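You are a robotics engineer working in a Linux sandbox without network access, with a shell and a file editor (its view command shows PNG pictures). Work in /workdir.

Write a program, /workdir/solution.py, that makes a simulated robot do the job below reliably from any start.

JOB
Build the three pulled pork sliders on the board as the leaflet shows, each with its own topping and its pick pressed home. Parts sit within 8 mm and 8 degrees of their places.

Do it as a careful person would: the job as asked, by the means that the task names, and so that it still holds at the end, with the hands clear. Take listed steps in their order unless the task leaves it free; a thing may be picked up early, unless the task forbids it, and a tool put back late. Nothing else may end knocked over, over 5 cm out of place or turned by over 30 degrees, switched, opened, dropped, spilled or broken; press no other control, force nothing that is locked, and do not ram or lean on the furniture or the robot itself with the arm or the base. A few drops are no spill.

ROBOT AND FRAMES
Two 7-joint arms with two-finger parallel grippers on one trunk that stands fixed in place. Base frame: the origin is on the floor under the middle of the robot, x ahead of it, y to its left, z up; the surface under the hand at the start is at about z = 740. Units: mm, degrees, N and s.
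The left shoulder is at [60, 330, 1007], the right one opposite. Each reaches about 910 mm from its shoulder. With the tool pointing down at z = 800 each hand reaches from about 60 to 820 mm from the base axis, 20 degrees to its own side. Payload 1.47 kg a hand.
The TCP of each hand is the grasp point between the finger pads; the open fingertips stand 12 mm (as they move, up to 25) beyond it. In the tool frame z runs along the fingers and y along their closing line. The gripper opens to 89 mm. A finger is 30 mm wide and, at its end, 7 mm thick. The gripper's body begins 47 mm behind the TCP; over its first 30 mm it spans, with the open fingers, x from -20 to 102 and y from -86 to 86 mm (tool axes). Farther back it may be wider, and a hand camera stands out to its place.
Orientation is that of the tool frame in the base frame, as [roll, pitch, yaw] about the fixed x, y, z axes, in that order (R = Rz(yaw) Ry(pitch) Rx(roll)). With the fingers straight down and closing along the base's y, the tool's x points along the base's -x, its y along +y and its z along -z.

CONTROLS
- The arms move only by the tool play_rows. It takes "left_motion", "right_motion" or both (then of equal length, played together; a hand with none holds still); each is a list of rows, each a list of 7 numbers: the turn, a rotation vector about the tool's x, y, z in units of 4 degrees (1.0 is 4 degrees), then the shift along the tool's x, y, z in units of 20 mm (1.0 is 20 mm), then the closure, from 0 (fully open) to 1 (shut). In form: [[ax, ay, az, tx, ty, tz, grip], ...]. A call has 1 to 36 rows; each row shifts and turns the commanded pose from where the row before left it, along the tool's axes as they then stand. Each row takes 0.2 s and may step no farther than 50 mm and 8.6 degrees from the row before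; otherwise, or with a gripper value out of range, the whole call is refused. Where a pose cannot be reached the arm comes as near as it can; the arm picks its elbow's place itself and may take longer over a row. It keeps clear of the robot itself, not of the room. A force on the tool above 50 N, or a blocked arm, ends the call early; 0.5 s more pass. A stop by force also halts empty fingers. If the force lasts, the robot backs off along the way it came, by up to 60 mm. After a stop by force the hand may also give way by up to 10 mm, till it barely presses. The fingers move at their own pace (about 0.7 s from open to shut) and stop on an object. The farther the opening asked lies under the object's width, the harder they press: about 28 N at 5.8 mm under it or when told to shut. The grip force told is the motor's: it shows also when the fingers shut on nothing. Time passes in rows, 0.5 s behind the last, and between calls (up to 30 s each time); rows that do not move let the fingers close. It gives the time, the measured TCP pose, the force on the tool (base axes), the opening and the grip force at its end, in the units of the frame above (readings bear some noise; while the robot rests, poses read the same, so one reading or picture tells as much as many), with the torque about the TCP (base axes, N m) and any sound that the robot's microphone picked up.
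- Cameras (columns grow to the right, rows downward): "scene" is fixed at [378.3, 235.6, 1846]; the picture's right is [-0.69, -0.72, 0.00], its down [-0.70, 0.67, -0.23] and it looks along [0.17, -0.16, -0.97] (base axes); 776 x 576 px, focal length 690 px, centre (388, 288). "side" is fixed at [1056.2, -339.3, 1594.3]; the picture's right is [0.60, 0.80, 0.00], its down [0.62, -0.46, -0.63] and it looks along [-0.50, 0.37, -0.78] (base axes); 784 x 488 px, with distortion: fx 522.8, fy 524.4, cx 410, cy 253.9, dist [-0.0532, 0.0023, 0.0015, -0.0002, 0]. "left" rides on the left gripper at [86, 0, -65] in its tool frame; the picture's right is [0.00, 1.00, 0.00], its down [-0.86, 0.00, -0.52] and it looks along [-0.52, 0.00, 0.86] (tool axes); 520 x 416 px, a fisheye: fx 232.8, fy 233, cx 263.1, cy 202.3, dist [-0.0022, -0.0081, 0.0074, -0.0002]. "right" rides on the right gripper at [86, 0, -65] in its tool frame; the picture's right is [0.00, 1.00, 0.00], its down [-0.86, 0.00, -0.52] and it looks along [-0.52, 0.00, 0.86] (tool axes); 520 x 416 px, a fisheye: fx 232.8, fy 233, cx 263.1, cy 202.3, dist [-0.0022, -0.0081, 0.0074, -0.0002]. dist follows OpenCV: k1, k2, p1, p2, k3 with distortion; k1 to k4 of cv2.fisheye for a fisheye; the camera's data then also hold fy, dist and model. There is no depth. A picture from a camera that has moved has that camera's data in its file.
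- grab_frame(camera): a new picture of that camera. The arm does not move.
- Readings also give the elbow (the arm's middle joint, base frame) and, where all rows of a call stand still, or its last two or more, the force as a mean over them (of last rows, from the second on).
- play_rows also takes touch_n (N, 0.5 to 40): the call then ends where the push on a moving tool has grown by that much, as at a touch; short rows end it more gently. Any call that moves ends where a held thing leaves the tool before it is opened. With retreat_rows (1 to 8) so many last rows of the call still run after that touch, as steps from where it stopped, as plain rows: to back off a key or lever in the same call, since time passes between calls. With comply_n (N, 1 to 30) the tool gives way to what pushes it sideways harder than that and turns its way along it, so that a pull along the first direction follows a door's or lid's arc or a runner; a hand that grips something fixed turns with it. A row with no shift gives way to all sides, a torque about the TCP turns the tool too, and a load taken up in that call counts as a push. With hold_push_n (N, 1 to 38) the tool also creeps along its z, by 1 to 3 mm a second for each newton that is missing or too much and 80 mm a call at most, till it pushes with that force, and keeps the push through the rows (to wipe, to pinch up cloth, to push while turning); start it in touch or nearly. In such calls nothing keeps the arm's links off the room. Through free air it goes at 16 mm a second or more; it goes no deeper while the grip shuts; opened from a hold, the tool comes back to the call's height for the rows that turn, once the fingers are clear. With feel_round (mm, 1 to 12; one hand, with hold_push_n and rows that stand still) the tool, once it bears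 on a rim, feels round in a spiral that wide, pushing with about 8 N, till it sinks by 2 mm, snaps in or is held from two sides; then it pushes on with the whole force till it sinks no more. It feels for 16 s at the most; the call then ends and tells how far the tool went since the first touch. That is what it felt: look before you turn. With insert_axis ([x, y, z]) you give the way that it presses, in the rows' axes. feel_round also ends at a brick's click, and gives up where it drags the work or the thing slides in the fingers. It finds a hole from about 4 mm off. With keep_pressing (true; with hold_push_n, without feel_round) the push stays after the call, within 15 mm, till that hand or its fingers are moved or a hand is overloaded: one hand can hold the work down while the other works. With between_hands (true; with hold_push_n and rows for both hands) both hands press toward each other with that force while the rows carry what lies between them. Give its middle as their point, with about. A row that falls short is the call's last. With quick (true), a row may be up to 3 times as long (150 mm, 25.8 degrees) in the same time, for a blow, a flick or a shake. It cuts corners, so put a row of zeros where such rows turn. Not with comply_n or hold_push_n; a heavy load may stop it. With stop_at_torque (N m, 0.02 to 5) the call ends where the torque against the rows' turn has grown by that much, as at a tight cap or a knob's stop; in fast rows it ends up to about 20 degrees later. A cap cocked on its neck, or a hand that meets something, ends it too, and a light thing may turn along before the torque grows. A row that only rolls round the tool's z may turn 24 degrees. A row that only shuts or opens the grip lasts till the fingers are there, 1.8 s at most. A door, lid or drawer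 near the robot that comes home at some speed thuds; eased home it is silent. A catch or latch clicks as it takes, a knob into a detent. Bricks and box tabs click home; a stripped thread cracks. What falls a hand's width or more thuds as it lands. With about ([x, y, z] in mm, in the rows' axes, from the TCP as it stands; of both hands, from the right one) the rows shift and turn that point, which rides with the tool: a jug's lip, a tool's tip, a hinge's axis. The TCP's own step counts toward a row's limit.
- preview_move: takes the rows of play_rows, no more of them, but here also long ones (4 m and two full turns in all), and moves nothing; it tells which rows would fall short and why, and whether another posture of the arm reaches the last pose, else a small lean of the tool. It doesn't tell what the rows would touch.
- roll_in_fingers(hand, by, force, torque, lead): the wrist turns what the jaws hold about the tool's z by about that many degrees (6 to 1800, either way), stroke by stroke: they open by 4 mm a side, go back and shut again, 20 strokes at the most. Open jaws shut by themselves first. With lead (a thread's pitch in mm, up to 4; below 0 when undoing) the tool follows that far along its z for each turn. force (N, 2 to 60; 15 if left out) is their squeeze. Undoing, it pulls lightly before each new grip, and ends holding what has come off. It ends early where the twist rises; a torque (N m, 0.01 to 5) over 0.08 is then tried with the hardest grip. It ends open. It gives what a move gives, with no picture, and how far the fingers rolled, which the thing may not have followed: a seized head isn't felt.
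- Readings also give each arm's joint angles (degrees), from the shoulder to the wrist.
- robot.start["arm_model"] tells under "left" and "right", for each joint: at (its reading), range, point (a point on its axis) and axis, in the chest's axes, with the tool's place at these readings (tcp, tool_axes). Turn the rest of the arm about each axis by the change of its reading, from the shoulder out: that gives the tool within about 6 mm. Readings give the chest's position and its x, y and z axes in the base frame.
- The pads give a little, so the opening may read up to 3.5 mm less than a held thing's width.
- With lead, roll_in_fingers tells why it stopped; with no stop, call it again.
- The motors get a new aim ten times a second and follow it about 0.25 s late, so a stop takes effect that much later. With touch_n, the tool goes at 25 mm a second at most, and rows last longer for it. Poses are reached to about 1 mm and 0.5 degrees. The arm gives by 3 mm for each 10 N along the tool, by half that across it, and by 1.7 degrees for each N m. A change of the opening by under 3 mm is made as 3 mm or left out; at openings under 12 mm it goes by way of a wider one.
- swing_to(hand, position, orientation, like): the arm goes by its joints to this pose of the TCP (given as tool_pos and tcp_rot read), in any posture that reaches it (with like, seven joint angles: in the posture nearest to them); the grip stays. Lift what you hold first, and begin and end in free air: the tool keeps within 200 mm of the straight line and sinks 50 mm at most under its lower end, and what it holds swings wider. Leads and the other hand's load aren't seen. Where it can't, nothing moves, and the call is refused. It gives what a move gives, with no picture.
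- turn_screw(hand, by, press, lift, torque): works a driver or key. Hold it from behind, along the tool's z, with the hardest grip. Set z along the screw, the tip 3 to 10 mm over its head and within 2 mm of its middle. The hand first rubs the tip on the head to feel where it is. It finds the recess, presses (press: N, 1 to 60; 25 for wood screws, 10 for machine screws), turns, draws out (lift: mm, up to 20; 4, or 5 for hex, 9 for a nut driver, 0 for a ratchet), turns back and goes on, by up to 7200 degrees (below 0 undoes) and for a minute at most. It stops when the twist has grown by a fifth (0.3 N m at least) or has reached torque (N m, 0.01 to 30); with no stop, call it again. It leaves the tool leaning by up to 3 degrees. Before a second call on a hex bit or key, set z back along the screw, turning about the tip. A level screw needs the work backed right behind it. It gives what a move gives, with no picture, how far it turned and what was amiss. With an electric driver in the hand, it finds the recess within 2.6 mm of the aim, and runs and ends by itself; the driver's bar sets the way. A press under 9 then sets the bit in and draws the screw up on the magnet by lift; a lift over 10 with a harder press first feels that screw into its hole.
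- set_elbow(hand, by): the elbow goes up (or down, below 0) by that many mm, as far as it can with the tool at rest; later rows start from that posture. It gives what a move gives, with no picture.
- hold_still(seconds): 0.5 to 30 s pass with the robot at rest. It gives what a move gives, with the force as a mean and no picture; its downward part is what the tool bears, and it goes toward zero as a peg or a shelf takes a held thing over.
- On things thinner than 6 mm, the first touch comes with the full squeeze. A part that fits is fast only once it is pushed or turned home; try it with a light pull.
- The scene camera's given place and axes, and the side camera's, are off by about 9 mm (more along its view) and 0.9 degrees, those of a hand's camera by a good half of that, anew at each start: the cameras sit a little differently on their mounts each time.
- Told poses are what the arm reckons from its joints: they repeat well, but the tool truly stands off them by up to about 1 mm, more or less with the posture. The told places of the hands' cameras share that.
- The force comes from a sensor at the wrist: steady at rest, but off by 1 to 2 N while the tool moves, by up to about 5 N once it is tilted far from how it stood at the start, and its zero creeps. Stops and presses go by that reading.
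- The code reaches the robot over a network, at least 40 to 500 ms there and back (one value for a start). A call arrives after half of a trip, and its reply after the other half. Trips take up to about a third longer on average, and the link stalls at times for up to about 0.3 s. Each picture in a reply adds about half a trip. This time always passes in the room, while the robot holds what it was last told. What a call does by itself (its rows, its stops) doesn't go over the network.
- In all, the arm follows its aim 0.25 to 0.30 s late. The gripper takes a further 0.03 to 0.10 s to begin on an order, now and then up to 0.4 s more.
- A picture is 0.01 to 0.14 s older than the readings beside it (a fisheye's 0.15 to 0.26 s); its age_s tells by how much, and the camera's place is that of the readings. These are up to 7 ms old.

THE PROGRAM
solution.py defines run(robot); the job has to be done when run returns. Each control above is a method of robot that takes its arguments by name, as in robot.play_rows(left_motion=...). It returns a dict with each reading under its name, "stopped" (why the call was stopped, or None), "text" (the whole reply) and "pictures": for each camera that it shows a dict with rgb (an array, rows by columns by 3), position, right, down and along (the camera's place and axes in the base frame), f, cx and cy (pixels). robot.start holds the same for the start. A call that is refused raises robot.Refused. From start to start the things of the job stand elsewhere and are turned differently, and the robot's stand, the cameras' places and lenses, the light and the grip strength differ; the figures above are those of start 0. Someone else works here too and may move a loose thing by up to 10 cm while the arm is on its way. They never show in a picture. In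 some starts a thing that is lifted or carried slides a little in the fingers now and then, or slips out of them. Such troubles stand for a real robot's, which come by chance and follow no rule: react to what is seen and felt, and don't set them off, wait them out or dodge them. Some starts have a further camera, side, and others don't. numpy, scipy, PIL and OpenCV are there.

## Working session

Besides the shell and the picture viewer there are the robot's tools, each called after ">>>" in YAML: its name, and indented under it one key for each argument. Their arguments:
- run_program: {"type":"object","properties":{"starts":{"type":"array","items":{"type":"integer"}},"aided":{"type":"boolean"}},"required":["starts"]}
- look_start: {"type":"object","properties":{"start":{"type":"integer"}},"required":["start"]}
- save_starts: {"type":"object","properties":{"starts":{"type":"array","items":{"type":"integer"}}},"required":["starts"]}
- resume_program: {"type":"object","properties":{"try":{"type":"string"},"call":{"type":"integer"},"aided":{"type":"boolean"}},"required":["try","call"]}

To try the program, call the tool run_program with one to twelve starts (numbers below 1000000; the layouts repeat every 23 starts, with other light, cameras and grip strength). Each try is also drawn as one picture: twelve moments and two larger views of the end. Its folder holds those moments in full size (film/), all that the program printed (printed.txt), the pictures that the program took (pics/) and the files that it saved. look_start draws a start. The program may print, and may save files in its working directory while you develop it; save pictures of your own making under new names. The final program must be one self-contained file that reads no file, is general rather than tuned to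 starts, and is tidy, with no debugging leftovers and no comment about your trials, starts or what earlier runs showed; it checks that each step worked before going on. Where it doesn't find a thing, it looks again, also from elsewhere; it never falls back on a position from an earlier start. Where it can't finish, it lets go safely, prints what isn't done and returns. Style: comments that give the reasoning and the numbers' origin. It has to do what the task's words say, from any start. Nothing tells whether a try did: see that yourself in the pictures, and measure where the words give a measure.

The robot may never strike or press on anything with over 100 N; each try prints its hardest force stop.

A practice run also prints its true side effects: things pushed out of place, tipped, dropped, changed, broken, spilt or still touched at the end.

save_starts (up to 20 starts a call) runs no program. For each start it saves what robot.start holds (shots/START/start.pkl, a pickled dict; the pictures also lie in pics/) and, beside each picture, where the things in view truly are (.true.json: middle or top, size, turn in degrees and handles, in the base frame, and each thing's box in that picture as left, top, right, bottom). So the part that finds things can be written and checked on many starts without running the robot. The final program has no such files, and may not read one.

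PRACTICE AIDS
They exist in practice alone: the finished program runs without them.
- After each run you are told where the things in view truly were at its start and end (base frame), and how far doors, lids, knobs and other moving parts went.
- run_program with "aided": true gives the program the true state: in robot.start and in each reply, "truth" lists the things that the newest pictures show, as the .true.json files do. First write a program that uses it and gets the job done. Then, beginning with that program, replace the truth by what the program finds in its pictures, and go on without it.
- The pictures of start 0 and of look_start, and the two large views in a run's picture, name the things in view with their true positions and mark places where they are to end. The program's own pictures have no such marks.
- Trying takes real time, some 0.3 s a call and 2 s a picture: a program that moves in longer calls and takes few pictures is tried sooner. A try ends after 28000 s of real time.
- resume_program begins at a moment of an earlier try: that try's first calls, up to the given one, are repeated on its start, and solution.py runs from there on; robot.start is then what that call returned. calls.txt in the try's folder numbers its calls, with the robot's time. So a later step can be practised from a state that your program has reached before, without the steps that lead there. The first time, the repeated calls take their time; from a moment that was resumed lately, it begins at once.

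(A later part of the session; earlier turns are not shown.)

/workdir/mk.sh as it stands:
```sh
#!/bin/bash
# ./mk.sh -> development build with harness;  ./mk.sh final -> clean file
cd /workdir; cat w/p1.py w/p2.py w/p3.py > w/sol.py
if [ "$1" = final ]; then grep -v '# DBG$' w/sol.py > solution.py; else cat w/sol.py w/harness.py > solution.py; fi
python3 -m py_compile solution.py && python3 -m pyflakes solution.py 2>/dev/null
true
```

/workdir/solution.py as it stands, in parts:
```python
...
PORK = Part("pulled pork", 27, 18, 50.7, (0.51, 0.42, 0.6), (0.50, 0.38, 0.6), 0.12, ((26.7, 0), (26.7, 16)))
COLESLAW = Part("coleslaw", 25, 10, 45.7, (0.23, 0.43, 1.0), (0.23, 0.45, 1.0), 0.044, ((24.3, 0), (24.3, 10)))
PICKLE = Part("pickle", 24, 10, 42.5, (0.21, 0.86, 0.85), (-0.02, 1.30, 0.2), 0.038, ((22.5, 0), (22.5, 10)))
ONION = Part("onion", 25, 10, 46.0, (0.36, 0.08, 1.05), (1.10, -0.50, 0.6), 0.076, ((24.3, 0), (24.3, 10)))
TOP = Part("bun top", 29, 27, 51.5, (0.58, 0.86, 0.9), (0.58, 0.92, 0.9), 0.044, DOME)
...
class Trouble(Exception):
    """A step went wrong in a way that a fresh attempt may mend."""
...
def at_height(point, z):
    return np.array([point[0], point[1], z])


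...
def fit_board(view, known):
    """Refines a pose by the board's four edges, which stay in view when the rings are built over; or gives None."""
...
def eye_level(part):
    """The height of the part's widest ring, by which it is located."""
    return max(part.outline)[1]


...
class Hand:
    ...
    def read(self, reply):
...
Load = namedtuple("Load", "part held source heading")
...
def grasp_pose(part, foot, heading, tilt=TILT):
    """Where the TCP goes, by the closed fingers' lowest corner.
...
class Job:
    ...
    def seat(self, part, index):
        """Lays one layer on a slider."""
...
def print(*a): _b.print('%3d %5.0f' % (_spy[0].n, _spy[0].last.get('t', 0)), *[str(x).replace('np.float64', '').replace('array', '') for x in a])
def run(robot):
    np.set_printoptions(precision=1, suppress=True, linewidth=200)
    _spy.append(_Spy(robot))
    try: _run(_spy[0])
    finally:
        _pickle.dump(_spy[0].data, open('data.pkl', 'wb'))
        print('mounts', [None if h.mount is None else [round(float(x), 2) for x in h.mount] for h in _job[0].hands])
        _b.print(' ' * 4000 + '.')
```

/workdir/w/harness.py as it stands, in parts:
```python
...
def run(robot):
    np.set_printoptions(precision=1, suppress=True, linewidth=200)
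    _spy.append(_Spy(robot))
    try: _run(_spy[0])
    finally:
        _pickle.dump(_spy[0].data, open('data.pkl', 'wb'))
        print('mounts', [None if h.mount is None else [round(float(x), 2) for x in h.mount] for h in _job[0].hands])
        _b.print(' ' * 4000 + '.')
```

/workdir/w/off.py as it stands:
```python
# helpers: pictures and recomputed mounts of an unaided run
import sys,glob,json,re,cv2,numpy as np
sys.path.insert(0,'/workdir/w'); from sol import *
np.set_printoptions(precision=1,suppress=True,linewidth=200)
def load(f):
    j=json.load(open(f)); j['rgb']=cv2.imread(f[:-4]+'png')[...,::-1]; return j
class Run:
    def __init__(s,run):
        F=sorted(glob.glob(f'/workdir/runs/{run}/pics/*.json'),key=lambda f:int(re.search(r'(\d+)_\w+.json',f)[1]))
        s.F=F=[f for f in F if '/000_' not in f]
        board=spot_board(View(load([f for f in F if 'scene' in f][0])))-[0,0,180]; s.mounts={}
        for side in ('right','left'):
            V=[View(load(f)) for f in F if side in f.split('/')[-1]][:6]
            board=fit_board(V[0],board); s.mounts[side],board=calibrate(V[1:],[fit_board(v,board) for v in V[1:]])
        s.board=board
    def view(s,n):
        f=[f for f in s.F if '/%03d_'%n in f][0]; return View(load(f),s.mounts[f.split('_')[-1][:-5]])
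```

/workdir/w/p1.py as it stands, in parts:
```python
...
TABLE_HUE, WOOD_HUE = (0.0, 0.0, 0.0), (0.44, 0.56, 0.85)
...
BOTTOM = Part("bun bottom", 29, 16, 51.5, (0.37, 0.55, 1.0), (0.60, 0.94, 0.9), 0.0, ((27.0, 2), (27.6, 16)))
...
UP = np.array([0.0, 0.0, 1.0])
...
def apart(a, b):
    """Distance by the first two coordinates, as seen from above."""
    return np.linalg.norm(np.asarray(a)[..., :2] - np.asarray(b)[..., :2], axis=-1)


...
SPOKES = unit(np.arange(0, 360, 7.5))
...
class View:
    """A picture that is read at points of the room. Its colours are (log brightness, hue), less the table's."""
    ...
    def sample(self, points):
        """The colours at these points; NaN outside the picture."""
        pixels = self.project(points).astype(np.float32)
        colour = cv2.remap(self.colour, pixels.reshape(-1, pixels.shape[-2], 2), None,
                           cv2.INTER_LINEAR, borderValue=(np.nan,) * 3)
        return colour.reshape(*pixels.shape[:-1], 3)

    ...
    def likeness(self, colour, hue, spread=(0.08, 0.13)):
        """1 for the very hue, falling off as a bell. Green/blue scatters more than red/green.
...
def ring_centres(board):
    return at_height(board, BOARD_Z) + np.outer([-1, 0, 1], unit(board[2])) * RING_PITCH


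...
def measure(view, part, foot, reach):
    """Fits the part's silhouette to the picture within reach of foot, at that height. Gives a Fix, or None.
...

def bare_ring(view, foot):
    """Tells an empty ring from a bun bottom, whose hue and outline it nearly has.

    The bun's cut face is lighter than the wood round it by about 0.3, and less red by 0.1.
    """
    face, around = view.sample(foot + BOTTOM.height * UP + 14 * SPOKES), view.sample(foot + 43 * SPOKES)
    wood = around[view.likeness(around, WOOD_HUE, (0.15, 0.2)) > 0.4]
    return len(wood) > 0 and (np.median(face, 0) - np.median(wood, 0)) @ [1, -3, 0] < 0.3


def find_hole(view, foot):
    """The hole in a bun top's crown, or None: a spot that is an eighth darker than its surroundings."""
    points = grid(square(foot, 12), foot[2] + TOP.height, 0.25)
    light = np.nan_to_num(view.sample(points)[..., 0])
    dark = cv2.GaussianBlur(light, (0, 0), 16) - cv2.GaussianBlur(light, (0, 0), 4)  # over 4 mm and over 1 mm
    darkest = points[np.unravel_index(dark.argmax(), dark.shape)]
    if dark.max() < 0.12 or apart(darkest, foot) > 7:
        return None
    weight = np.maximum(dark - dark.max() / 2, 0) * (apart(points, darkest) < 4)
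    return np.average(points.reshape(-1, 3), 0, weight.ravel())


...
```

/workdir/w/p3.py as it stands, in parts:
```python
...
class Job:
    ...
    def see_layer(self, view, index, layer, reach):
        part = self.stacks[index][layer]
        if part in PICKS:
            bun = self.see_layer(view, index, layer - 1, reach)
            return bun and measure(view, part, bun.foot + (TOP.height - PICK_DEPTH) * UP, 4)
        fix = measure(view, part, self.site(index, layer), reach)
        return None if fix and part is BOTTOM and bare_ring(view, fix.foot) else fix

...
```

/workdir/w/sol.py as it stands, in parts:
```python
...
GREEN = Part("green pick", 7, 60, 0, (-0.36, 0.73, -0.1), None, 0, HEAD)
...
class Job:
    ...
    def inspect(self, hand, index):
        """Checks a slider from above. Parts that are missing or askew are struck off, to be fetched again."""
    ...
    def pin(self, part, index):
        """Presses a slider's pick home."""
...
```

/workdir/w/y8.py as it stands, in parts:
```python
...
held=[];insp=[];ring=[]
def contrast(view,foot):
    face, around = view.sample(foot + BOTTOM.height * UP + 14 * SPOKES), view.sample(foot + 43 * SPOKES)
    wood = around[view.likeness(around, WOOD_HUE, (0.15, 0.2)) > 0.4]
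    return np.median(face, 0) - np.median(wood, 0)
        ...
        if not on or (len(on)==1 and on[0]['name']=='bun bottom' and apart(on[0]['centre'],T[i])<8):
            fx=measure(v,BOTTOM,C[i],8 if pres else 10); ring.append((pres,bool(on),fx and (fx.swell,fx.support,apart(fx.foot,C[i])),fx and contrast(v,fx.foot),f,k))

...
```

```bash
cd /workdir/w && python3 - <<'EOF'
s=open('p1.py').read()
a='''    The bun's cut face is lighter than the wood round it by about 0.3, and less red by 0.1.
'''
b='''    The bun's cut face is lighter than the wood round it by about 0.3 and less red by 0.1. Each counts alike, which
    makes about 0.6 for a bun and 0 for bare wood.
'''
assert a in s; s=s.replace(a,b).replace('@ [1, -3, 0] < 0.3','@ [1, -3, 0] < 0.25'); open('p1.py','w').write(s)
EOF
cd .. && ./mk.sh && cp w/final_v2.py solution.py && cd w && cat > y9.py <<'EOF'
from off import *
import os,io,contextlib
res=[]
for d in sorted(glob.glob('/workdir/runs/06[2]_*')+glob.glob('/workdir/runs/07[17]_*')):
    try:
        with contextlib.redirect_stdout(io.StringIO()): R=Run(os.path.basename(d))
    except Exception as e: print('skip',d,e); continue
    sc=[]
    for f in R.F[13:45]:
        if 'scene' in f: continue
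        v=View(load(f),R.mounts[f.split('_')[-1][:-5]]); C=ring_centres(R.board); c=C[apart(C,v.position).argmin()]
        if apart(c,v.position)>35 or v.position[2]>1020: continue
        fx=measure(v,BOTTOM,c,8)
        if fx and fx.support>0.8:
            face,around=v.sample(fx.foot+16*UP+14*SPOKES),v.sample(fx.foot+43*SPOKES); wood=around[v.likeness(around,WOOD_HUE,(0.15,0.2))>0.4]
            sc.append((fx.swell,(np.median(face,0)-np.median(wood,0))@[1,-3,0]))
    res+=sc
r=np.array(res); np.set_printoptions(precision=2)
print('bun',(r[:,0]<-0.2).sum(),np.percentile(r[r[:,0]<-0.2,1],[0,1,50,100]),'bare',(r[:,0]>=-0.2).sum(),np.percentile(r[r[:,0]>=-0.2,1],[0,50,99,100]))
EOF
time python3 y9.py
```

```text
skip /workdir/runs/071_start317 'NoneType' object is not subscriptable
skip /workdir/runs/071_start318 'NoneType' object is not subscriptable
bun 179 [0.36 0.4  0.57 1.08] bare 74 [-0.13  0.06  0.23  0.23]
real	2m0.493s
user	1m49.412s
sys	0m9.146s
```

>>> save_starts:
  starts: [332,323]

```text
shots/332: start.pkl, pics/000_scene.true.json, pics/000_right.true.json, pics/000_left.true.json, pics/000_side.true.json
shots/323: start.pkl, pics/000_scene.true.json, pics/000_right.true.json, pics/000_left.true.json, pics/000_side.true.json
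```

```bash
cd /workdir && cat > w/ex1.py <<'EOF'
def _extra(self):
    hand = self.hands[1]; hand.asked_gap = PORK.squeeze
    held = hand.axes.T @ -grasp_pose(PORK, np.zeros(3), hand.heading)
    hand.load = Load(PORK, held, np.array([718., -363, 744]), 0.)
    self.fetch = lambda part, site: hand
    self.seat(PORK, 2)
    raise Trouble('test over')
EOF
python3 w/mounts.py 077_start332 125 "[['bun bottom','pulled pork'],['bun bottom','pulled pork'],['bun bottom']]" w/ex1.py | tail -1; tail -12 solution.py | cut -c1-150
```

```text
  calibrated 709 [0.15, 0.54] [0.68, 0.46, 0.25, 0.14, -0.13, 0.38, 558.85, 45.68, -124.41]
    for h, m in zip(self.hands, _st['mounts']):
        h.mount = np.array(m); h.asked_gap = h.gap - (1.5 if h.holds() else 0); h.parked = h.position[2] > 970
    self.note(View(self.robot.grab_frame(camera="scene")["pictures"]["scene"]), PARTS, WORK_AREA)
    _extra(self)
Job.prepare = _prepare
def _extra(self):
    hand = self.hands[1]; hand.asked_gap = PORK.squeeze
    held = hand.axes.T @ -grasp_pose(PORK, np.zeros(3), hand.heading)
    hand.load = Load(PORK, held, np.array([718., -363, 744]), 0.)
    self.fetch = lambda part, site: hand
    self.seat(PORK, 2)
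    raise Trouble('test over')
```

>>> resume_program:
  try: "077_start332"
  call: 125
  aided: true

```text
start 332: the program ran to its end; ended at 247 s after 11 calls; force stops 0; side effects: none; picture: runs/083_start332/film.png
truly, at the start (base frame, mm): slider board middle [558.0, 47.0, 749.0], turned 56.0 degrees; bun bottom middle [501.0, 457.0, 752.0], turned -88.0 degrees; pulled pork portion middle [702.0, -194.0, 753.0], turned -85.0 degrees; coleslaw portion middle [520.0, -286.0, 749.0], turned -72.0 degrees; bun top middle [595.0, 460.0, 757.0], turned -88.0 degrees; bun bottom middle [503.0, 372.0, 752.0], turned -88.0 degrees; pulled pork portion middle [710.0, -279.0, 753.0], turned -85.0 degrees; pickle slice middle [544.0, -360.0, 749.0], turned -72.0 degrees; bun top middle [597.0, 375.0, 757.0], turned -88.0 degrees; bun bottom middle [506.0, 287.0, 752.0], turned -88.0 degrees; pulled pork portion middle [718.0, -363.0, 753.0], turned -85.0 degrees; onion slice middle [496.0, -212.0, 749.0], turned -72.0 degrees; bun top middle [600.0, 290.0, 757.0], turned -88.0 degrees; yellow pick middle [783.0, -20.0, 777.0], turned -89.0 degrees; green pick middle [783.0, -65.0, 777.0], turned -89.0 degrees; purple pick middle [782.0, 25.0, 777.0], turned -89.0 degrees
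truly, at the end (base frame, mm): slider board middle [558.0, 47.0, 749.0], turned 56.0 degrees; bun bottom middle [508.0, -27.0, 766.0], turned -145.0 degrees; pulled pork portion middle [608.0, 119.0, 783.0], turned -59.0 degrees; coleslaw portion middle [520.0, -286.0, 749.0], turned -72.0 degrees; bun top middle [595.0, 460.0, 757.0], turned -88.0 degrees; bun bottom middle [558.0, 46.0, 766.0], turned -125.0 degrees; pulled pork portion middle [558.0, 45.0, 783.0], turned -54.0 degrees; pickle slice middle [544.0, -360.0, 749.0], turned -72.0 degrees; bun top middle [597.0, 375.0, 757.0], turned -88.0 degrees; bun bottom middle [606.0, 119.0, 766.0], turned -103.0 degrees; pulled pork portion middle [509.0, -28.0, 783.0], turned -45.0 degrees; onion slice middle [496.0, -212.0, 749.0], turned -72.0 degrees; bun top middle [600.0, 290.0, 757.0], turned -88.0 degrees; yellow pick middle [783.0, -20.0, 777.0], turned -89.0 degrees; green pick middle [783.0, -65.0, 777.0], turned -89.0 degrees; purple pick middle [782.0, 25.0, 777.0], turned -89.0 degrees
                                                                                                                                                                                                                                                                                                                                                                                                                                                                                                                                                                                                                                                                                                                                                                                                                                                                                                                                                                                                                                                                                                                                                                                                                                                                                                                                                                             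                                                                                                                                                                                                                                                                                                                                                                                                                                                                                                                                                                                                                                                                                                                                                                                                                                                                                                                                                                                                                                                                                                                                                                                                                     .
```

```bash
cd /workdir && grep -v '^ *$' runs/083_start332/printed.txt | cut -c1-170 | tail -8; cat > w/ex2.py <<'EOF'
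def _extra(self):
    self.hands[1].asked_gap = 66
    try: self.inspect(self.hands[1], 2)
    except Trouble as t: print('Setback:', t)
EOF
python3 w/mounts.py 077_start332 131 "[['bun bottom','pulled pork'],['bun bottom','pulled pork'],['bun bottom','pulled pork']]" w/ex2.py | tail -1
```

```text
128   230   below (([-2. , -1.7]), (-0.9), (1.0))
128   230   held (([3. , 1.2, 0. ]), (-2.8), (0.77)) 51.4 4.8
131   238    >> stopped in row 7 (right hand): the force on the tool changed by as much as  (51.4, 4.5, [507.3, -28.8, 813.9])
135   242    ~ AT pulled pork portion [509.0, -28.0, 783.0] tilt 0 pic 2
135   242   inspect 2 pulled pork [ 1.8 -1.5] swell -0.1 support 0.73
135   242 Stopped: test over. Not done: the coleslaw of slider 1, the pickle of slider 2, the onion of slider 3, the bun top of slider 1, the bun top of slider 2, the bun
136   246 mounts [[0.68, 0.46, 0.25, 0.14, -0.13, 0.38], [3.57, 5.39, -0.36, 0.19, -0.11, 0.16]]
                                                                                                                                                                          
  calibrated 709 [0.15, 0.54] [0.68, 0.46, 0.25, 0.14, -0.13, 0.38, 558.85, 45.68, -124.41]
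```

>>> resume_program:
  try: "077_start332"
  call: 131
  aided: true

```text
start 332: the program ran to its end; ended at 717 s after 285 calls; force stops 0; side effects: none; picture: runs/084_start332/film.png
truly, at the start (base frame, mm): slider board middle [558.0, 47.0, 749.0], turned 56.0 degrees; bun bottom middle [501.0, 457.0, 752.0], turned -88.0 degrees; pulled pork portion middle [702.0, -194.0, 753.0], turned -85.0 degrees; coleslaw portion middle [520.0, -286.0, 749.0], turned -72.0 degrees; bun top middle [595.0, 460.0, 757.0], turned -88.0 degrees; bun bottom middle [503.0, 372.0, 752.0], turned -88.0 degrees; pulled pork portion middle [710.0, -279.0, 753.0], turned -85.0 degrees; pickle slice middle [544.0, -360.0, 749.0], turned -72.0 degrees; bun top middle [597.0, 375.0, 757.0], turned -88.0 degrees; bun bottom middle [506.0, 287.0, 752.0], turned -88.0 degrees; pulled pork portion middle [718.0, -363.0, 753.0], turned -85.0 degrees; onion slice middle [496.0, -212.0, 749.0], turned -72.0 degrees; bun top middle [600.0, 290.0, 757.0], turned -88.0 degrees; yellow pick middle [783.0, -20.0, 777.0], turned -89.0 degrees; green pick middle [783.0, -65.0, 777.0], turned -89.0 degrees; purple pick middle [782.0, 25.0, 777.0], turned -89.0 degrees
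truly, at the end (base frame, mm): slider board middle [558.0, 47.0, 749.0], turned 56.0 degrees; bun bottom middle [558.0, -4.0, 766.0], turned -157.0 degrees; pulled pork portion middle [608.0, 119.0, 783.0], turned -59.0 degrees; coleslaw portion middle [608.0, 120.0, 797.0], turned -38.0 degrees; bun top middle [512.0, -28.0, 799.0], turned -139.0 degrees; bun bottom middle [562.0, 53.0, 766.0], turned -118.0 degrees; pulled pork portion middle [562.0, 51.0, 783.0], turned -47.0 degrees; pickle slice middle [558.0, 46.0, 796.0], turned -31.0 degrees; bun top middle [559.0, 46.0, 814.0], turned -124.0 degrees; bun bottom middle [606.0, 119.0, 766.0], turned -103.0 degrees; pulled pork portion middle [505.0, -29.0, 767.0], turned -46.0 degrees; onion slice middle [508.0, -30.0, 781.0], turned -54.0 degrees; bun top middle [608.0, 120.0, 815.0], turned -104.0 degrees; yellow pick middle [608.0, 120.0, 838.0], turned -73.0 degrees; green pick middle [559.0, 46.0, 837.0], turned -73.0 degrees; purple pick middle [512.0, -28.0, 823.0], turned -101.0 degrees
                                                                                                                                                                                                                                                                                                                                                                                                                                                                                                                                                                                                                                                                                                                                                                                                                                                                                                                                                                                                                                                                                                                                                                                                                                                                                                                                                                               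                                                                                                                                                                                                                                                                                                                                                                                                                                                                                                                                                                                                                                                                                                                                                                                                                                                                                                                                                                                                                                                                                                                                                                                                                   .
```

```bash
cd /workdir && cp w/final_v2.py solution.py; grep -E "inspect|below|Setback|built" runs/084_start332/printed.txt | cut -c1-110 | head -24; cd w; cat > y10.py <<'EOF'
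import sys,glob,pickle,cv2,numpy as np
sys.path.insert(0,'/workdir/w'); from sol import *
NAME={'bun bottom':BOTTOM,'pulled pork portion':PORK,'coleslaw portion':COLESLAW,'pickle slice':PICKLE,'onion slice':ONION,'bun top':TOP}
out=[]
for f in sorted(glob.glob('/workdir/runs/*/data.pkl')):
    try: D=pickle.load(open(f,'rb'))
    except Exception: continue
    for k,d in enumerate(D):
        if 'tag' not in d or not d.get('state') or not d['truth'] or d.get('board') is None: continue
        pres='present' in d['tag'][:2]; site='look_at_site' in d['tag'][:3]
        if not (pres or site): continue
        p=dict(d['pic']); p['rgb']=cv2.imdecode(p['rgb'],1); v=View(p,d['mount']); b=fit_board(v,d['board'])
        if b is None: continue
        C=ring_centres(b); i=apart(C,v.position).argmin()
        on=sorted([t for t in d['truth'] if t['name'] in NAME and apart(t['centre'],C[i])<10],key=lambda t:t['centre'][2])
        if not on or on[-1]['tilt']>5: continue
        part=NAME[on[-1]['name']]; z={BOTTOM:758,PORK:774,TOP:802}.get(part,792)
        if abs(on[-1]['centre'][2]-part.height/2-z)>3: print('off level',f,k,part.name,on[-1]['centre']); continue
        r=[measure(v,part,at_height(C[i],z+dz),8 if pres else 10) for dz in (0,10,16)]
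        out.append((pres,part.name,[x and (x.swell,x.support) for x in r],v.position[2]-z-eye_level(part),f,k))
pickle.dump(out,open('/workdir/w/y10.pkl','wb'))
np.set_printoptions(precision=2,suppress=True,linewidth=200)
for pres in (True,False):
  for n in sorted({o[1] for o in out}):
    O=[o for o in out if o[:2]==(pres,n)]
    print('present' if pres else 'above  ','%-11s'%n,len(O),*['| %d: %s none %d'%(dz,np.percentile([o[2][j][0] for o in O if o[2][j]],[0,1,50,99,100]),sum(o[2][j] is None for o in O)) for j,dz in enumerate((0,10,16))])
EOF
python3 y10.py 2>&1 | tail -22
```

```text
134   239   inspect 2 pulled pork [-5.  -1.2] swell -1.3 support 0.75
134   239 Setback: the pulled pork of slider 3 is not in its place
157   272   below (([-1.5, -1.6]), (1.0), (0.85))
164   283   inspect 2 pulled pork [-3.3 -1.2] swell -1.3 support 0.83
173   300   below (([-0.2, -1.5]), (-0.0), (0.81))
180   310   inspect 0 coleslaw [-0.6 -0.2] swell 0.4 support 1.00
189   328   below (([4.2, 3.6]), (-0.1), (0.77))
196   338   inspect 1 pickle [ 0.1 -1. ] swell 0.6 support 1.00
205   353   below (([-3.6, -2.7]), (-0.9), (0.83))
212   363   inspect 2 onion [-1.1 -4.5] swell -1.3 support 1.00
222   382   below (([-0.6, -0.5]), (0.3), (0.96))
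229   393   inspect 0 bun top [-1.3 -1.3] swell -0.5 support 1.00
238   410   below (([-0.3, -1.3]), (0.7), (1.0))
245   420   inspect 1 bun top [-1.4 -1.5] swell -0.5 support 0.94
254   440   below (([-1.7, -2.5]), (-1.9), (1.0))
261   450   inspect 2 bun top [0.9 1. ] swell -2.3 support 1.00
273   475   below (([-1.8, -0.2]), (-0.3), (0.98))
291   505   inspect 0 yellow pick [-0.6  0.2] swell 0.4 support 1.00
301   523   below (([-1.4, -0.8]), (-0.2), (1.0))
320   554   inspect 1 green pick [ 0.7 -0.5] swell -0.1 support 1.00
332   579   below (([1.5, 0.6]), (-2.4), (1.0))
346   604 Setback: the purple pick did not snap home.
358   627 Setback: the purple pick did not snap home.
369   643 Setback: the purple pick did not snap home.
off level /workdir/runs/084_start332/data.pkl 1 pulled pork [504.0, -27.0, 767.0]
off level /workdir/runs/084_start332/data.pkl 23 onion [508.0, -30.0, 781.0]
off level /workdir/runs/084_start332/data.pkl 34 onion [508.0, -30.0, 781.0]
off level /workdir/runs/084_start332/data.pkl 35 bun top [510.0, -25.0, 799.0]
off level /workdir/runs/084_start332/data.pkl 46 bun top [510.0, -25.0, 799.0]
present bun bottom  247 | 0: [-1.48 -0.98 -0.68 -0.41 -0.35] none 0 | 10: [-3.08 -3.01 -2.56 -2.24 -2.14] none 0 | 16: [-3.84 -3.82 -3.53 -2.98 -2.76] none 0
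present bun top     228 | 0: [-1.38 -0.99 -0.35 -0.04  0.01] none 0 | 10: [-2.61 -2.2  -1.61 -1.34 -1.24] none 0 | 16: [-3.17 -2.9  -2.35 -2.08 -1.98] none 0
present coleslaw    76 | 0: [-0.21 -0.11  0.13  0.29  0.29] none 0 | 10: [-2.09 -1.93 -1.59 -1.37 -1.34] none 0 | 16: [-3.01 -3.   -2.64 -2.36 -2.31] none 0
present onion       76 | 0: [-0.1  -0.07  0.13  0.35  0.37] none 0 | 10: [-1.87 -1.86 -1.58 -1.12 -1.05] none 0 | 16: [-2.99 -2.93 -2.59 -1.99 -1.89] none 0
present pickle      77 | 0: [-0.45 -0.31  0.74  1.02  1.02] none 0 | 10: [-1.94 -1.93 -0.92 -0.53 -0.43] none 0 | 16: [-2.79 -2.75 -1.94 -1.39 -1.33] none 0
present pulled pork 233 | 0: [-0.59 -0.43  0.14  0.93  1.24] none 0 | 10: [-2.47 -2.33 -1.78 -1.03 -0.6 ] none 0 | 16: [-3.11 -3.04 -2.62 -2.13 -1.69] none 0
above   bun bottom  252 | 0: [-1.98 -1.02 -0.8  -0.55 -0.49] none 0 | 10: [-3.   -2.14 -1.9  -1.66 -1.62] none 0 | 16: [-2.88 -2.81 -2.56 -2.3  -2.28] none 0
above   bun top     687 | 0: [-1.57 -0.99 -0.37  0.07  0.23] none 0 | 10: [-2.74 -2.19 -1.61 -1.19 -1.09] none 0 | 16: [-3.38 -2.91 -2.33 -1.95 -1.77] none 0
above   coleslaw    77 | 0: [0.04 0.06 0.31 0.53 0.53] none 0 | 10: [-1.14 -1.12 -0.82 -0.61 -0.61] none 0 | 16: [-1.88 -1.86 -1.51 -1.3  -1.29] none 0
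above   onion       78 | 0: [-0.06  0.04  0.32  0.56  0.58] none 0 | 10: [-1.14 -1.1  -0.83 -0.59 -0.56] none 0 | 16: [-1.78 -1.78 -1.52 -1.26 -1.24] none 0
above   pickle      77 | 0: [-0.53 -0.44  0.64  0.88  0.9 ] none 0 | 10: [-1.48 -1.44 -0.45 -0.24 -0.24] none 0 | 16: [-2.   -1.97 -1.11 -0.91 -0.9 ] none 0
above   pulled pork 238 | 0: [-0.93 -0.62  0.21  1.82  2.01] none 0 | 10: [-1.94 -1.89 -0.89  0.49  0.73] none 0 | 16: [-2.54 -2.47 -1.59 -0.25 -0.06] none 0
```

```bash
cd /workdir/w && python3 - <<'EOF'
s=open('y8.py').read()
s=s[:s.index("for pres in (True,False):")]
s=s.replace("fx and contrast(v,fx.foot),f,k))","fx and contrast(v,fx.foot),f,k,fx and line(v,C[i])))")
s=s.replace("def contrast",'''def line(view,c):
    # brightness step across the bun's rim / the ring: just inside less just outside
    i,o=view.sample(c+24*SPOKES),view.sample(c+38*SPOKES); d=(i-o)[view.likeness(o,WOOD_HUE,(0.15,0.2))>0.4]
    return np.median(d,0)
def contrast''')
s+='''
pickle.dump(ring,open('/workdir/w/ring.pkl','wb'))
np.set_printoptions(precision=2,suppress=True,linewidth=200)
print([(r[5],np.array(r[2]),r[3],r[6]) for r in ring if '084' in r[4] and r[2]])
for name,fn in (('now',lambda r:r[3]@[1,-3,0]),('+swell',lambda r:r[3]@[1,-3,0]-0.3*r[2][0]),('paired',lambda r:r[6]@[1,-3,0]),('paired+swell',lambda r:r[6]@[1,-3,0]-0.3*r[2][0]),('swell',lambda r:-r[2][0])):
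    print('%-13s'%name,*[('bun' if bun else 'bare')+str(np.percentile([fn(r) for r in ring if r[1]==bun and r[2]],[0,1,50,99,100])) for bun in (False,True)])
'''
open('y8.py','w').write(s)
EOF
python3 y8.py 2>&1 | tail -7 | sed 's/array//g;s/, dtype=float32//g'
```

```text
[(10, ([1.03, 0.85, 2.2 ]), ([ 0.14, -0.05,  0.01]), ([ 0.12, -0.03,  0.  ]))]
now           bare[-0.19 -0.14  0.05  0.24  0.27] bun[0.34 0.38 0.57 1.06 1.15]
+swell        bare[-0.52 -0.37 -0.14  0.1   0.13] bun[0.54 0.6  0.79 1.21 1.34]
paired        bare[-0.1  -0.09  0.05  0.21  0.24] bun[0.44 0.47 0.65 1.12 1.17]
paired+swell  bare[-0.53 -0.33 -0.11  0.07  0.1 ] bun[0.65 0.71 0.86 1.27 1.34]
swell         bare[-2.17 -1.06 -0.58 -0.19 -0.04] bun[0.35 0.45 0.74 1.01 1.98]
```

```bash
cd /workdir/w && python3 - <<'EOF'
s=open('p1.py').read()
a=s.index('def bare_ring'); b=s.index('def find_hole')
s=s[:a]+'''def bare_ring(view, fix):
    """Tells an empty ring from a bun bottom, whose hue and outline it nearly has.

    A bun's cut face is lighter than the wood beside it by about 0.3 and less red by 0.1, and its radius looks 1.3 less
    than the ring's. Weighted alike, these add up to about 0.85 for a bun and to -0.1 for a ring.
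    """
    inner, outer = (view.sample(fix.foot + radius * SPOKES) for radius in (24, 38))
    step = (inner - outer)[view.likeness(outer, WOOD_HUE, (0.15, 0.2)) > 0.4]
    return len(step) > 0 and np.median(step, 0) @ [1, -3, 0] - 0.3 * fix.swell < 0.35


'''+s[b:]
open('p1.py','w').write(s)
s=open('p3.py').read(); assert 'bare_ring(view, fix.foot)' in s
open('p3.py','w').write(s.replace('bare_ring(view, fix.foot)','bare_ring(view, fix)'))
s=open('y9.py').read()
a=s.index("            face,around"); b=s.index("    res+=sc")
s=s[:a]+'''            i,o=(v.sample(fx.foot+r*SPOKES) for r in (24,38)); st=(i-o)[v.likeness(o,WOOD_HUE,(0.15,0.2))>0.4]
            sc.append((fx.swell,np.median(st,0)@[1,-3,0]-0.3*fx.swell))
'''+s[b:]
open('y9.py','w').write(s)
EOF
cd .. && ./mk.sh && cd w && python3 y9.py | tail -1; cd ..; python3 w/mounts.py 077_start332 131 "[['bun bottom','pulled pork'],['bun bottom','pulled pork'],['bun bottom','pulled pork']]" w/ex2.py | tail -1; sed -i "s/_b.print(' ' \* 4000 + '.')/pass/" solution.py; sed -i 's/^def print(\*a): _b.print(\(.*\))$/_log = open("log.txt", "w", buffering=1)\ndef print(*a): _b.print(\1, file=_log)/' solution.py; python3 -m py_compile solution.py; grep -n "_log" solution.py | cut -c1-80
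```

```text
bun 179 [0.68 0.7  0.87 1.07] bare 74 [-0.39 -0.1   0.05  0.06]
  calibrated 709 [0.15, 0.54] [0.68, 0.46, 0.25, 0.14, -0.13, 0.38, 558.85, 45.68, -124.41]
1420:_log = open("log.txt", "w", buffering=1)
1421:def print(*a): _b.print('%3d %5.0f' % (_spy[0].n, _spy[0].last.get('t', 0))
```

>>> resume_program:
  try: "077_start332"
  call: 131
  aided: true

```text
start 332: the program ran to its end; ended at 1191 s after 540 calls; force stops 0; side effects: none; picture: runs/085_start332/film.png
truly, at the start (base frame, mm): slider board middle [558.0, 47.0, 749.0], turned 56.0 degrees; bun bottom middle [501.0, 457.0, 752.0], turned -88.0 degrees; pulled pork portion middle [702.0, -194.0, 753.0], turned -85.0 degrees; coleslaw portion middle [520.0, -286.0, 749.0], turned -72.0 degrees; bun top middle [595.0, 460.0, 757.0], turned -88.0 degrees; bun bottom middle [503.0, 372.0, 752.0], turned -88.0 degrees; pulled pork portion middle [710.0, -279.0, 753.0], turned -85.0 degrees; pickle slice middle [544.0, -360.0, 749.0], turned -72.0 degrees; bun top middle [597.0, 375.0, 757.0], turned -88.0 degrees; bun bottom middle [506.0, 287.0, 752.0], turned -88.0 degrees; pulled pork portion middle [718.0, -363.0, 753.0], turned -85.0 degrees; onion slice middle [496.0, -212.0, 749.0], turned -72.0 degrees; bun top middle [600.0, 290.0, 757.0], turned -88.0 degrees; yellow pick middle [783.0, -20.0, 777.0], turned -89.0 degrees; green pick middle [783.0, -65.0, 777.0], turned -89.0 degrees; purple pick middle [782.0, 25.0, 777.0], turned -89.0 degrees
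truly, at the end (base frame, mm): slider board middle [559.0, 47.0, 749.0], turned 56.0 degrees; bun bottom middle [510.0, -26.0, 766.0], turned 173.0 degrees; pulled pork portion middle [609.0, 119.0, 783.0], turned -59.0 degrees; coleslaw portion middle [608.0, 120.0, 797.0], turned -38.0 degrees; bun top middle [509.0, -28.0, 815.0], turned -170.0 degrees; bun bottom middle [558.0, 47.0, 766.0], turned -59.0 degrees; pulled pork portion middle [559.0, 46.0, 783.0], turned -35.0 degrees; pickle slice middle [559.0, 46.0, 796.0], turned -31.0 degrees; bun top middle [562.0, 48.0, 814.0], turned -124.0 degrees; bun bottom middle [607.0, 119.0, 766.0], turned -103.0 degrees; pulled pork portion middle [511.0, -26.0, 783.0], turned -102.0 degrees; onion slice middle [510.0, -26.0, 797.0], turned -53.0 degrees; bun top middle [608.0, 120.0, 815.0], turned -104.0 degrees; yellow pick middle [608.0, 120.0, 838.0], turned -59.0 degrees; green pick middle [562.0, 48.0, 837.0], turned -74.0 degrees; purple pick middle [509.0, -28.0, 838.0], turned -134.0 degrees
```

```bash
cd /workdir && grep -E "Setback|built|Stopped|inspect . (bun bottom|pulled)" runs/085_start332/log.txt | cut -c1-110; python3 - <<'EOF'
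s=open('/workdir/w/harness.py').read()
s=s.replace("_b.print(' ' * 4000 + '.')","pass")
import re
s=re.sub(r"^def print\(\*a\): _b.print\((.*)\)$",lambda m:'_log = open("log.txt", "w", buffering=1)\ndef print(*a): _b.print(%s, file=_log)'%m[1],s,flags=re.M)
open('/workdir/w/harness.py','w').write(s)
EOF
cat > w/ex3.py <<'EOF'
def _extra(self):
    self.pin(GREEN, 1)
    raise Trouble('test over')
EOF
grep -n -B1 -A3 "305\|303" runs/077_start323/calls.txt | grep -v "^--" | head -0; python3 - <<'EOF'
import re
L=[l.split() for l in open('/workdir/runs/077_start323/calls.txt')]
G=[l[0] for l in L if len(l)>3 and l[3]=='grab_frame']
import glob
F=sorted([f.split('/')[-1] for f in glob.glob('/workdir/runs/077_start323/pics/*.png') if '/000_' not in f],key=lambda f:int(f.split('_')[0]))
print(len(G),len(F),[(f,g) for f,g in zip(F,G) if 280<int(f[:3])<312])
EOF
```

```text
134   239   inspect 2 pulled pork [-5.1 -1.2] swell -1.2 support 0.79
134   239 Setback: the pulled pork of slider 3 is not in its place
151   268 Setback: the fingers met something beside the pulled pork.
210   377 Setback: the bun bottom of slider 3 is not in its place.
272   491   inspect 2 bun bottom [1.1 1. ] swell -1.0 support 1.00
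305   548   inspect 2 pulled pork [0.7 1. ] swell 1.0 support 0.79
336   603   inspect 1 pulled pork [4.  5.5] swell -0.1 support 0.85
336   603 Setback: the pulled pork of slider 2 is not in its place.
398   719   inspect 1 bun bottom [4.5 7. ] swell -0.7 support 1.00
398   719 Setback: the bun bottom of slider 2 is not in its place.
450   805   inspect 1 bun bottom [-1.3  0. ] swell -0.8 support 1.00
482   855   inspect 1 pulled pork [ 0.6 -1.5] swell 0.1 support 0.77
670  1186 The three sliders are built.
138 138 [('283_left.png', '245'), ('288_left.png', '250'), ('305_left.png', '266'), ('307_left.png', '268'), ('310_left.png', '271')]
```

```bash
cd /workdir && ./mk.sh final && diff w/final_v2.py solution.py; awk 'length>120' solution.py | wc -l; for f in runs/*/printed.txt; do grep -q INJECT $f || grep -h -o -E "the [a-z ]+ slipped out" $f; done | sort | uniq -c; grep -l "pick slipped" runs/*/printed.txt; grep -L INJECT runs/*/printed.txt | xargs grep -l -E "are built" | wc -l
```

```text
62c62
< ALLOWED = 4.5  # of the job's 8 mm; the rest is left for the error of measuring
---
> ALLOWED = 5.0  # of the job's 8 mm; the rest is left for the error of measuring, which is under 3
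326c326,329
<     """The colour has to fit this part, and no other part much better. Clipped ones can fit several alike."""
---
>     """The colour has to fit this part, and no other part much better. Clipped ones can fit several alike.
> 
>     A pick needs only a faint fit, as a sheen on its glossy head can wash out nearly half of the hue.
>     """
328c331
<     return scores[part] > max(0.1, 0.6 * max(scores.values()))
---
>     return scores[part] > max(0.002 if part in PICKS else 0.1, 0.6 * max(scores.values()))
412a416,426
> def bare_ring(view, fix):
>     """Tells an empty ring from a bun bottom, whose hue and outline it nearly has.
> 
>     A bun's cut face is lighter than the wood beside it by about 0.3 and less red by 0.1, and its radius looks 1.3 less
>     than the ring's. Weighted alike, these add up to about 0.85 for a bun and to -0.1 for a ring.
>     """
>     inner, outer = (view.sample(fix.foot + radius * SPOKES) for radius in (24, 38))
>     step = (inner - outer)[view.likeness(outer, WOOD_HUE, (0.15, 0.2)) > 0.4]
>     return len(step) > 0 and np.median(step, 0) @ [1, -3, 0] - 0.3 * fix.swell < 0.35
> 
> 
707a722,726
> def sag(part):
>     """Extra room under a load. A thick part can slide down by 14 and still be held; the usual margins cover 6."""
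>     return 8 if part in (BOTTOM, PORK, TOP) else 0
> 
> 
727c746
<         self.blocked = []  # (foot, heading) of grasps that failed
---
>         self.blocked = []  # (foot, heading) of grasps and close looks that failed
827c846,847
<         return measure(view, part, self.site(index, layer), reach)
---
>         fix = measure(view, part, self.site(index, layer), reach)
>         return None if fix and part is BOTTOM and bare_ring(view, fix) else fix
986,987c1006,1007
<         for _ in range(3):
<             above = hand.look_down(guess, short=20)
---
>         for short in (20, 45, 0):  # glare depends on the viewpoint, so each attempt looks from another
>             above = hand.look_down(guess, short=short)
1007a1028
>                 self.blocked.append((foot, heading))
1064c1085
<         things = self.obstacles()
---
>         things, hang = self.obstacles(), max(hang, sag(part))
1081c1102
<             self.carry(hand, self.site(index) + 12 * UP - short * unit(heading), heading)
---
>             self.carry(hand, self.site(index) + (12 + sag(part)) * UP - short * unit(heading), heading)
1098c1119
<         self.check_load(hand, hand.move(target + 10 * UP, step=15))
---
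>         self.check_load(hand, hand.move(target + (10 + sag(hand.load.part)) * UP, step=15))
1247,1249c1268,1270
<         # Between the fingers the part is measured to 2.5 only, so anything beyond that is a slide in the grip.
<         if fix and fix.support > 0.7 and apart(fix.foot, reckoned) > 3:
<             hand.load = hand.load._replace(held=hand.axes.T @ (fix.foot - hand.position))
---
>         # The reckoning and the picture each err by about 1.5, the picture more if the part has sagged: take the mean.
>         if fix and fix.support > 0.7:
>             hand.load = hand.load._replace(held=hand.axes.T @ ((fix.foot + reckoned) / 2 - hand.position))
0
      6 the bun bottom slipped out
      6 the bun top slipped out
     12 the coleslaw slipped out
      8 the onion slipped out
     14 the pickle slipped out
     10 the pulled pork slipped out
65
```

```bash
cd /workdir && cp solution.py w/final_v3.py && md5sum solution.py
```

```text
32c29e61caf5146be7e6792d39d6d455  solution.py
```

>>> run_program:
  starts: [323,332]
  aided: false

```text
start 323: the program ran to its end; ended at 561 s after 367 calls; force stops 0; side effects: none; picture: runs/086_start323/film.png
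truly, at the start (base frame, mm): slider board middle [443.0, 39.0, 749.0], turned 40.0 degrees; bun bottom middle [552.0, 430.0, 752.0], turned -73.0 degrees; pulled pork portion middle [692.0, -129.0, 753.0], turned -74.0 degrees; coleslaw portion middle [526.0, -270.0, 749.0], turned -90.0 degrees; bun top middle [642.0, 457.0, 757.0], turned -73.0 degrees; bun bottom middle [577.0, 348.0, 752.0], turned -73.0 degrees; pulled pork portion middle [715.0, -210.0, 753.0], turned -74.0 degrees; pickle slice middle [526.0, -348.0, 749.0], turned -90.0 degrees; bun top middle [667.0, 376.0, 757.0], turned -73.0 degrees; bun bottom middle [602.0, 267.0, 752.0], turned -73.0 degrees; pulled pork portion middle [739.0, -292.0, 753.0], turned -74.0 degrees; onion slice middle [526.0, -192.0, 749.0], turned -90.0 degrees; bun top middle [692.0, 294.0, 757.0], turned -73.0 degrees; yellow pick middle [693.0, 78.0, 777.0], turned -61.0 degrees; green pick middle [714.0, 38.0, 777.0], turned -61.0 degrees; purple pick middle [671.0, 117.0, 777.0], turned -61.0 degrees
truly, at the end (base frame, mm): slider board middle [443.0, 39.0, 749.0], turned 40.0 degrees; bun bottom middle [376.0, -15.0, 766.0], turned -130.0 degrees; pulled pork portion middle [511.0, 96.0, 783.0], turned -48.0 degrees; coleslaw portion middle [511.0, 95.0, 797.0], turned -54.0 degrees; bun top middle [376.0, -19.0, 815.0], turned -119.0 degrees; bun bottom middle [443.0, 38.0, 766.0], turned -98.0 degrees; pulled pork portion middle [443.0, 39.0, 783.0], turned -39.0 degrees; pickle slice middle [443.0, 39.0, 796.0], turned -48.0 degrees; bun top middle [444.0, 38.0, 815.0], turned -116.0 degrees; bun bottom middle [512.0, 98.0, 766.0], turned -79.0 degrees; pulled pork portion middle [376.0, -16.0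, 783.0], turned -32.0 degrees; onion slice middle [373.0, -15.0, 797.0], turned -144.0 degrees; bun top middle [512.0, 95.0, 815.0], turned -98.0 degrees; yellow pick middle [512.0, 95.0, 838.0], turned -67.0 degrees; green pick middle [444.0, 38.0, 837.0], turned -75.0 degrees; purple pick middle [376.0, -19.0, 838.0], turned -90.0 degrees
Setback: the onion slipped out of the fingers.
The three sliders are built.

start 332: the program ran to its end; ended at 590 s after 331 calls; force stops 0; side effects: none; picture: runs/086_start332/film.png
truly, at the start (base frame, mm): slider board middle [558.0, 47.0, 749.0], turned 56.0 degrees; bun bottom middle [501.0, 457.0, 752.0], turned -88.0 degrees; pulled pork portion middle [702.0, -194.0, 753.0], turned -85.0 degrees; coleslaw portion middle [520.0, -286.0, 749.0], turned -72.0 degrees; bun top middle [595.0, 460.0, 757.0], turned -88.0 degrees; bun bottom middle [503.0, 372.0, 752.0], turned -88.0 degrees; pulled pork portion middle [710.0, -279.0, 753.0], turned -85.0 degrees; pickle slice middle [544.0, -360.0, 749.0], turned -72.0 degrees; bun top middle [597.0, 375.0, 757.0], turned -88.0 degrees; bun bottom middle [506.0, 287.0, 752.0], turned -88.0 degrees; pulled pork portion middle [718.0, -363.0, 753.0], turned -85.0 degrees; onion slice middle [496.0, -212.0, 749.0], turned -72.0 degrees; bun top middle [600.0, 290.0, 757.0], turned -88.0 degrees; yellow pick middle [783.0, -20.0, 777.0], turned -89.0 degrees; green pick middle [783.0, -65.0, 777.0], turned -89.0 degrees; purple pick middle [782.0, 25.0, 777.0], turned -89.0 degrees
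truly, at the end (base frame, mm): slider board middle [558.0, 47.0, 749.0], turned 56.0 degrees; bun bottom middle [508.0, -27.0, 766.0], turned -136.0 degrees; pulled pork portion middle [608.0, 119.0, 783.0], turned -59.0 degrees; coleslaw portion middle [609.0, 119.0, 797.0], turned -38.0 degrees; bun top middle [507.0, -27.0, 815.0], turned -140.0 degrees; bun bottom middle [557.0, 45.0, 766.0], turned -124.0 degrees; pulled pork portion middle [557.0, 46.0, 783.0], turned -52.0 degrees; pickle slice middle [558.0, 45.0, 796.0], turned 29.0 degrees; bun top middle [559.0, 48.0, 814.0], turned -123.0 degrees; bun bottom middle [608.0, 120.0, 766.0], turned -104.0 degrees; pulled pork portion middle [508.0, -27.0, 783.0], turned -47.0 degrees; onion slice middle [509.0, -26.0, 797.0], turned -53.0 degrees; bun top middle [609.0, 119.0, 815.0], turned -103.0 degrees; yellow pick middle [609.0, 119.0, 838.0], turned -58.0 degrees; green pick middle [559.0, 48.0, 837.0], turned -73.0 degrees; purple pick middle [507.0, -27.0, 838.0], turned -104.0 degrees
The three sliders are built.
```

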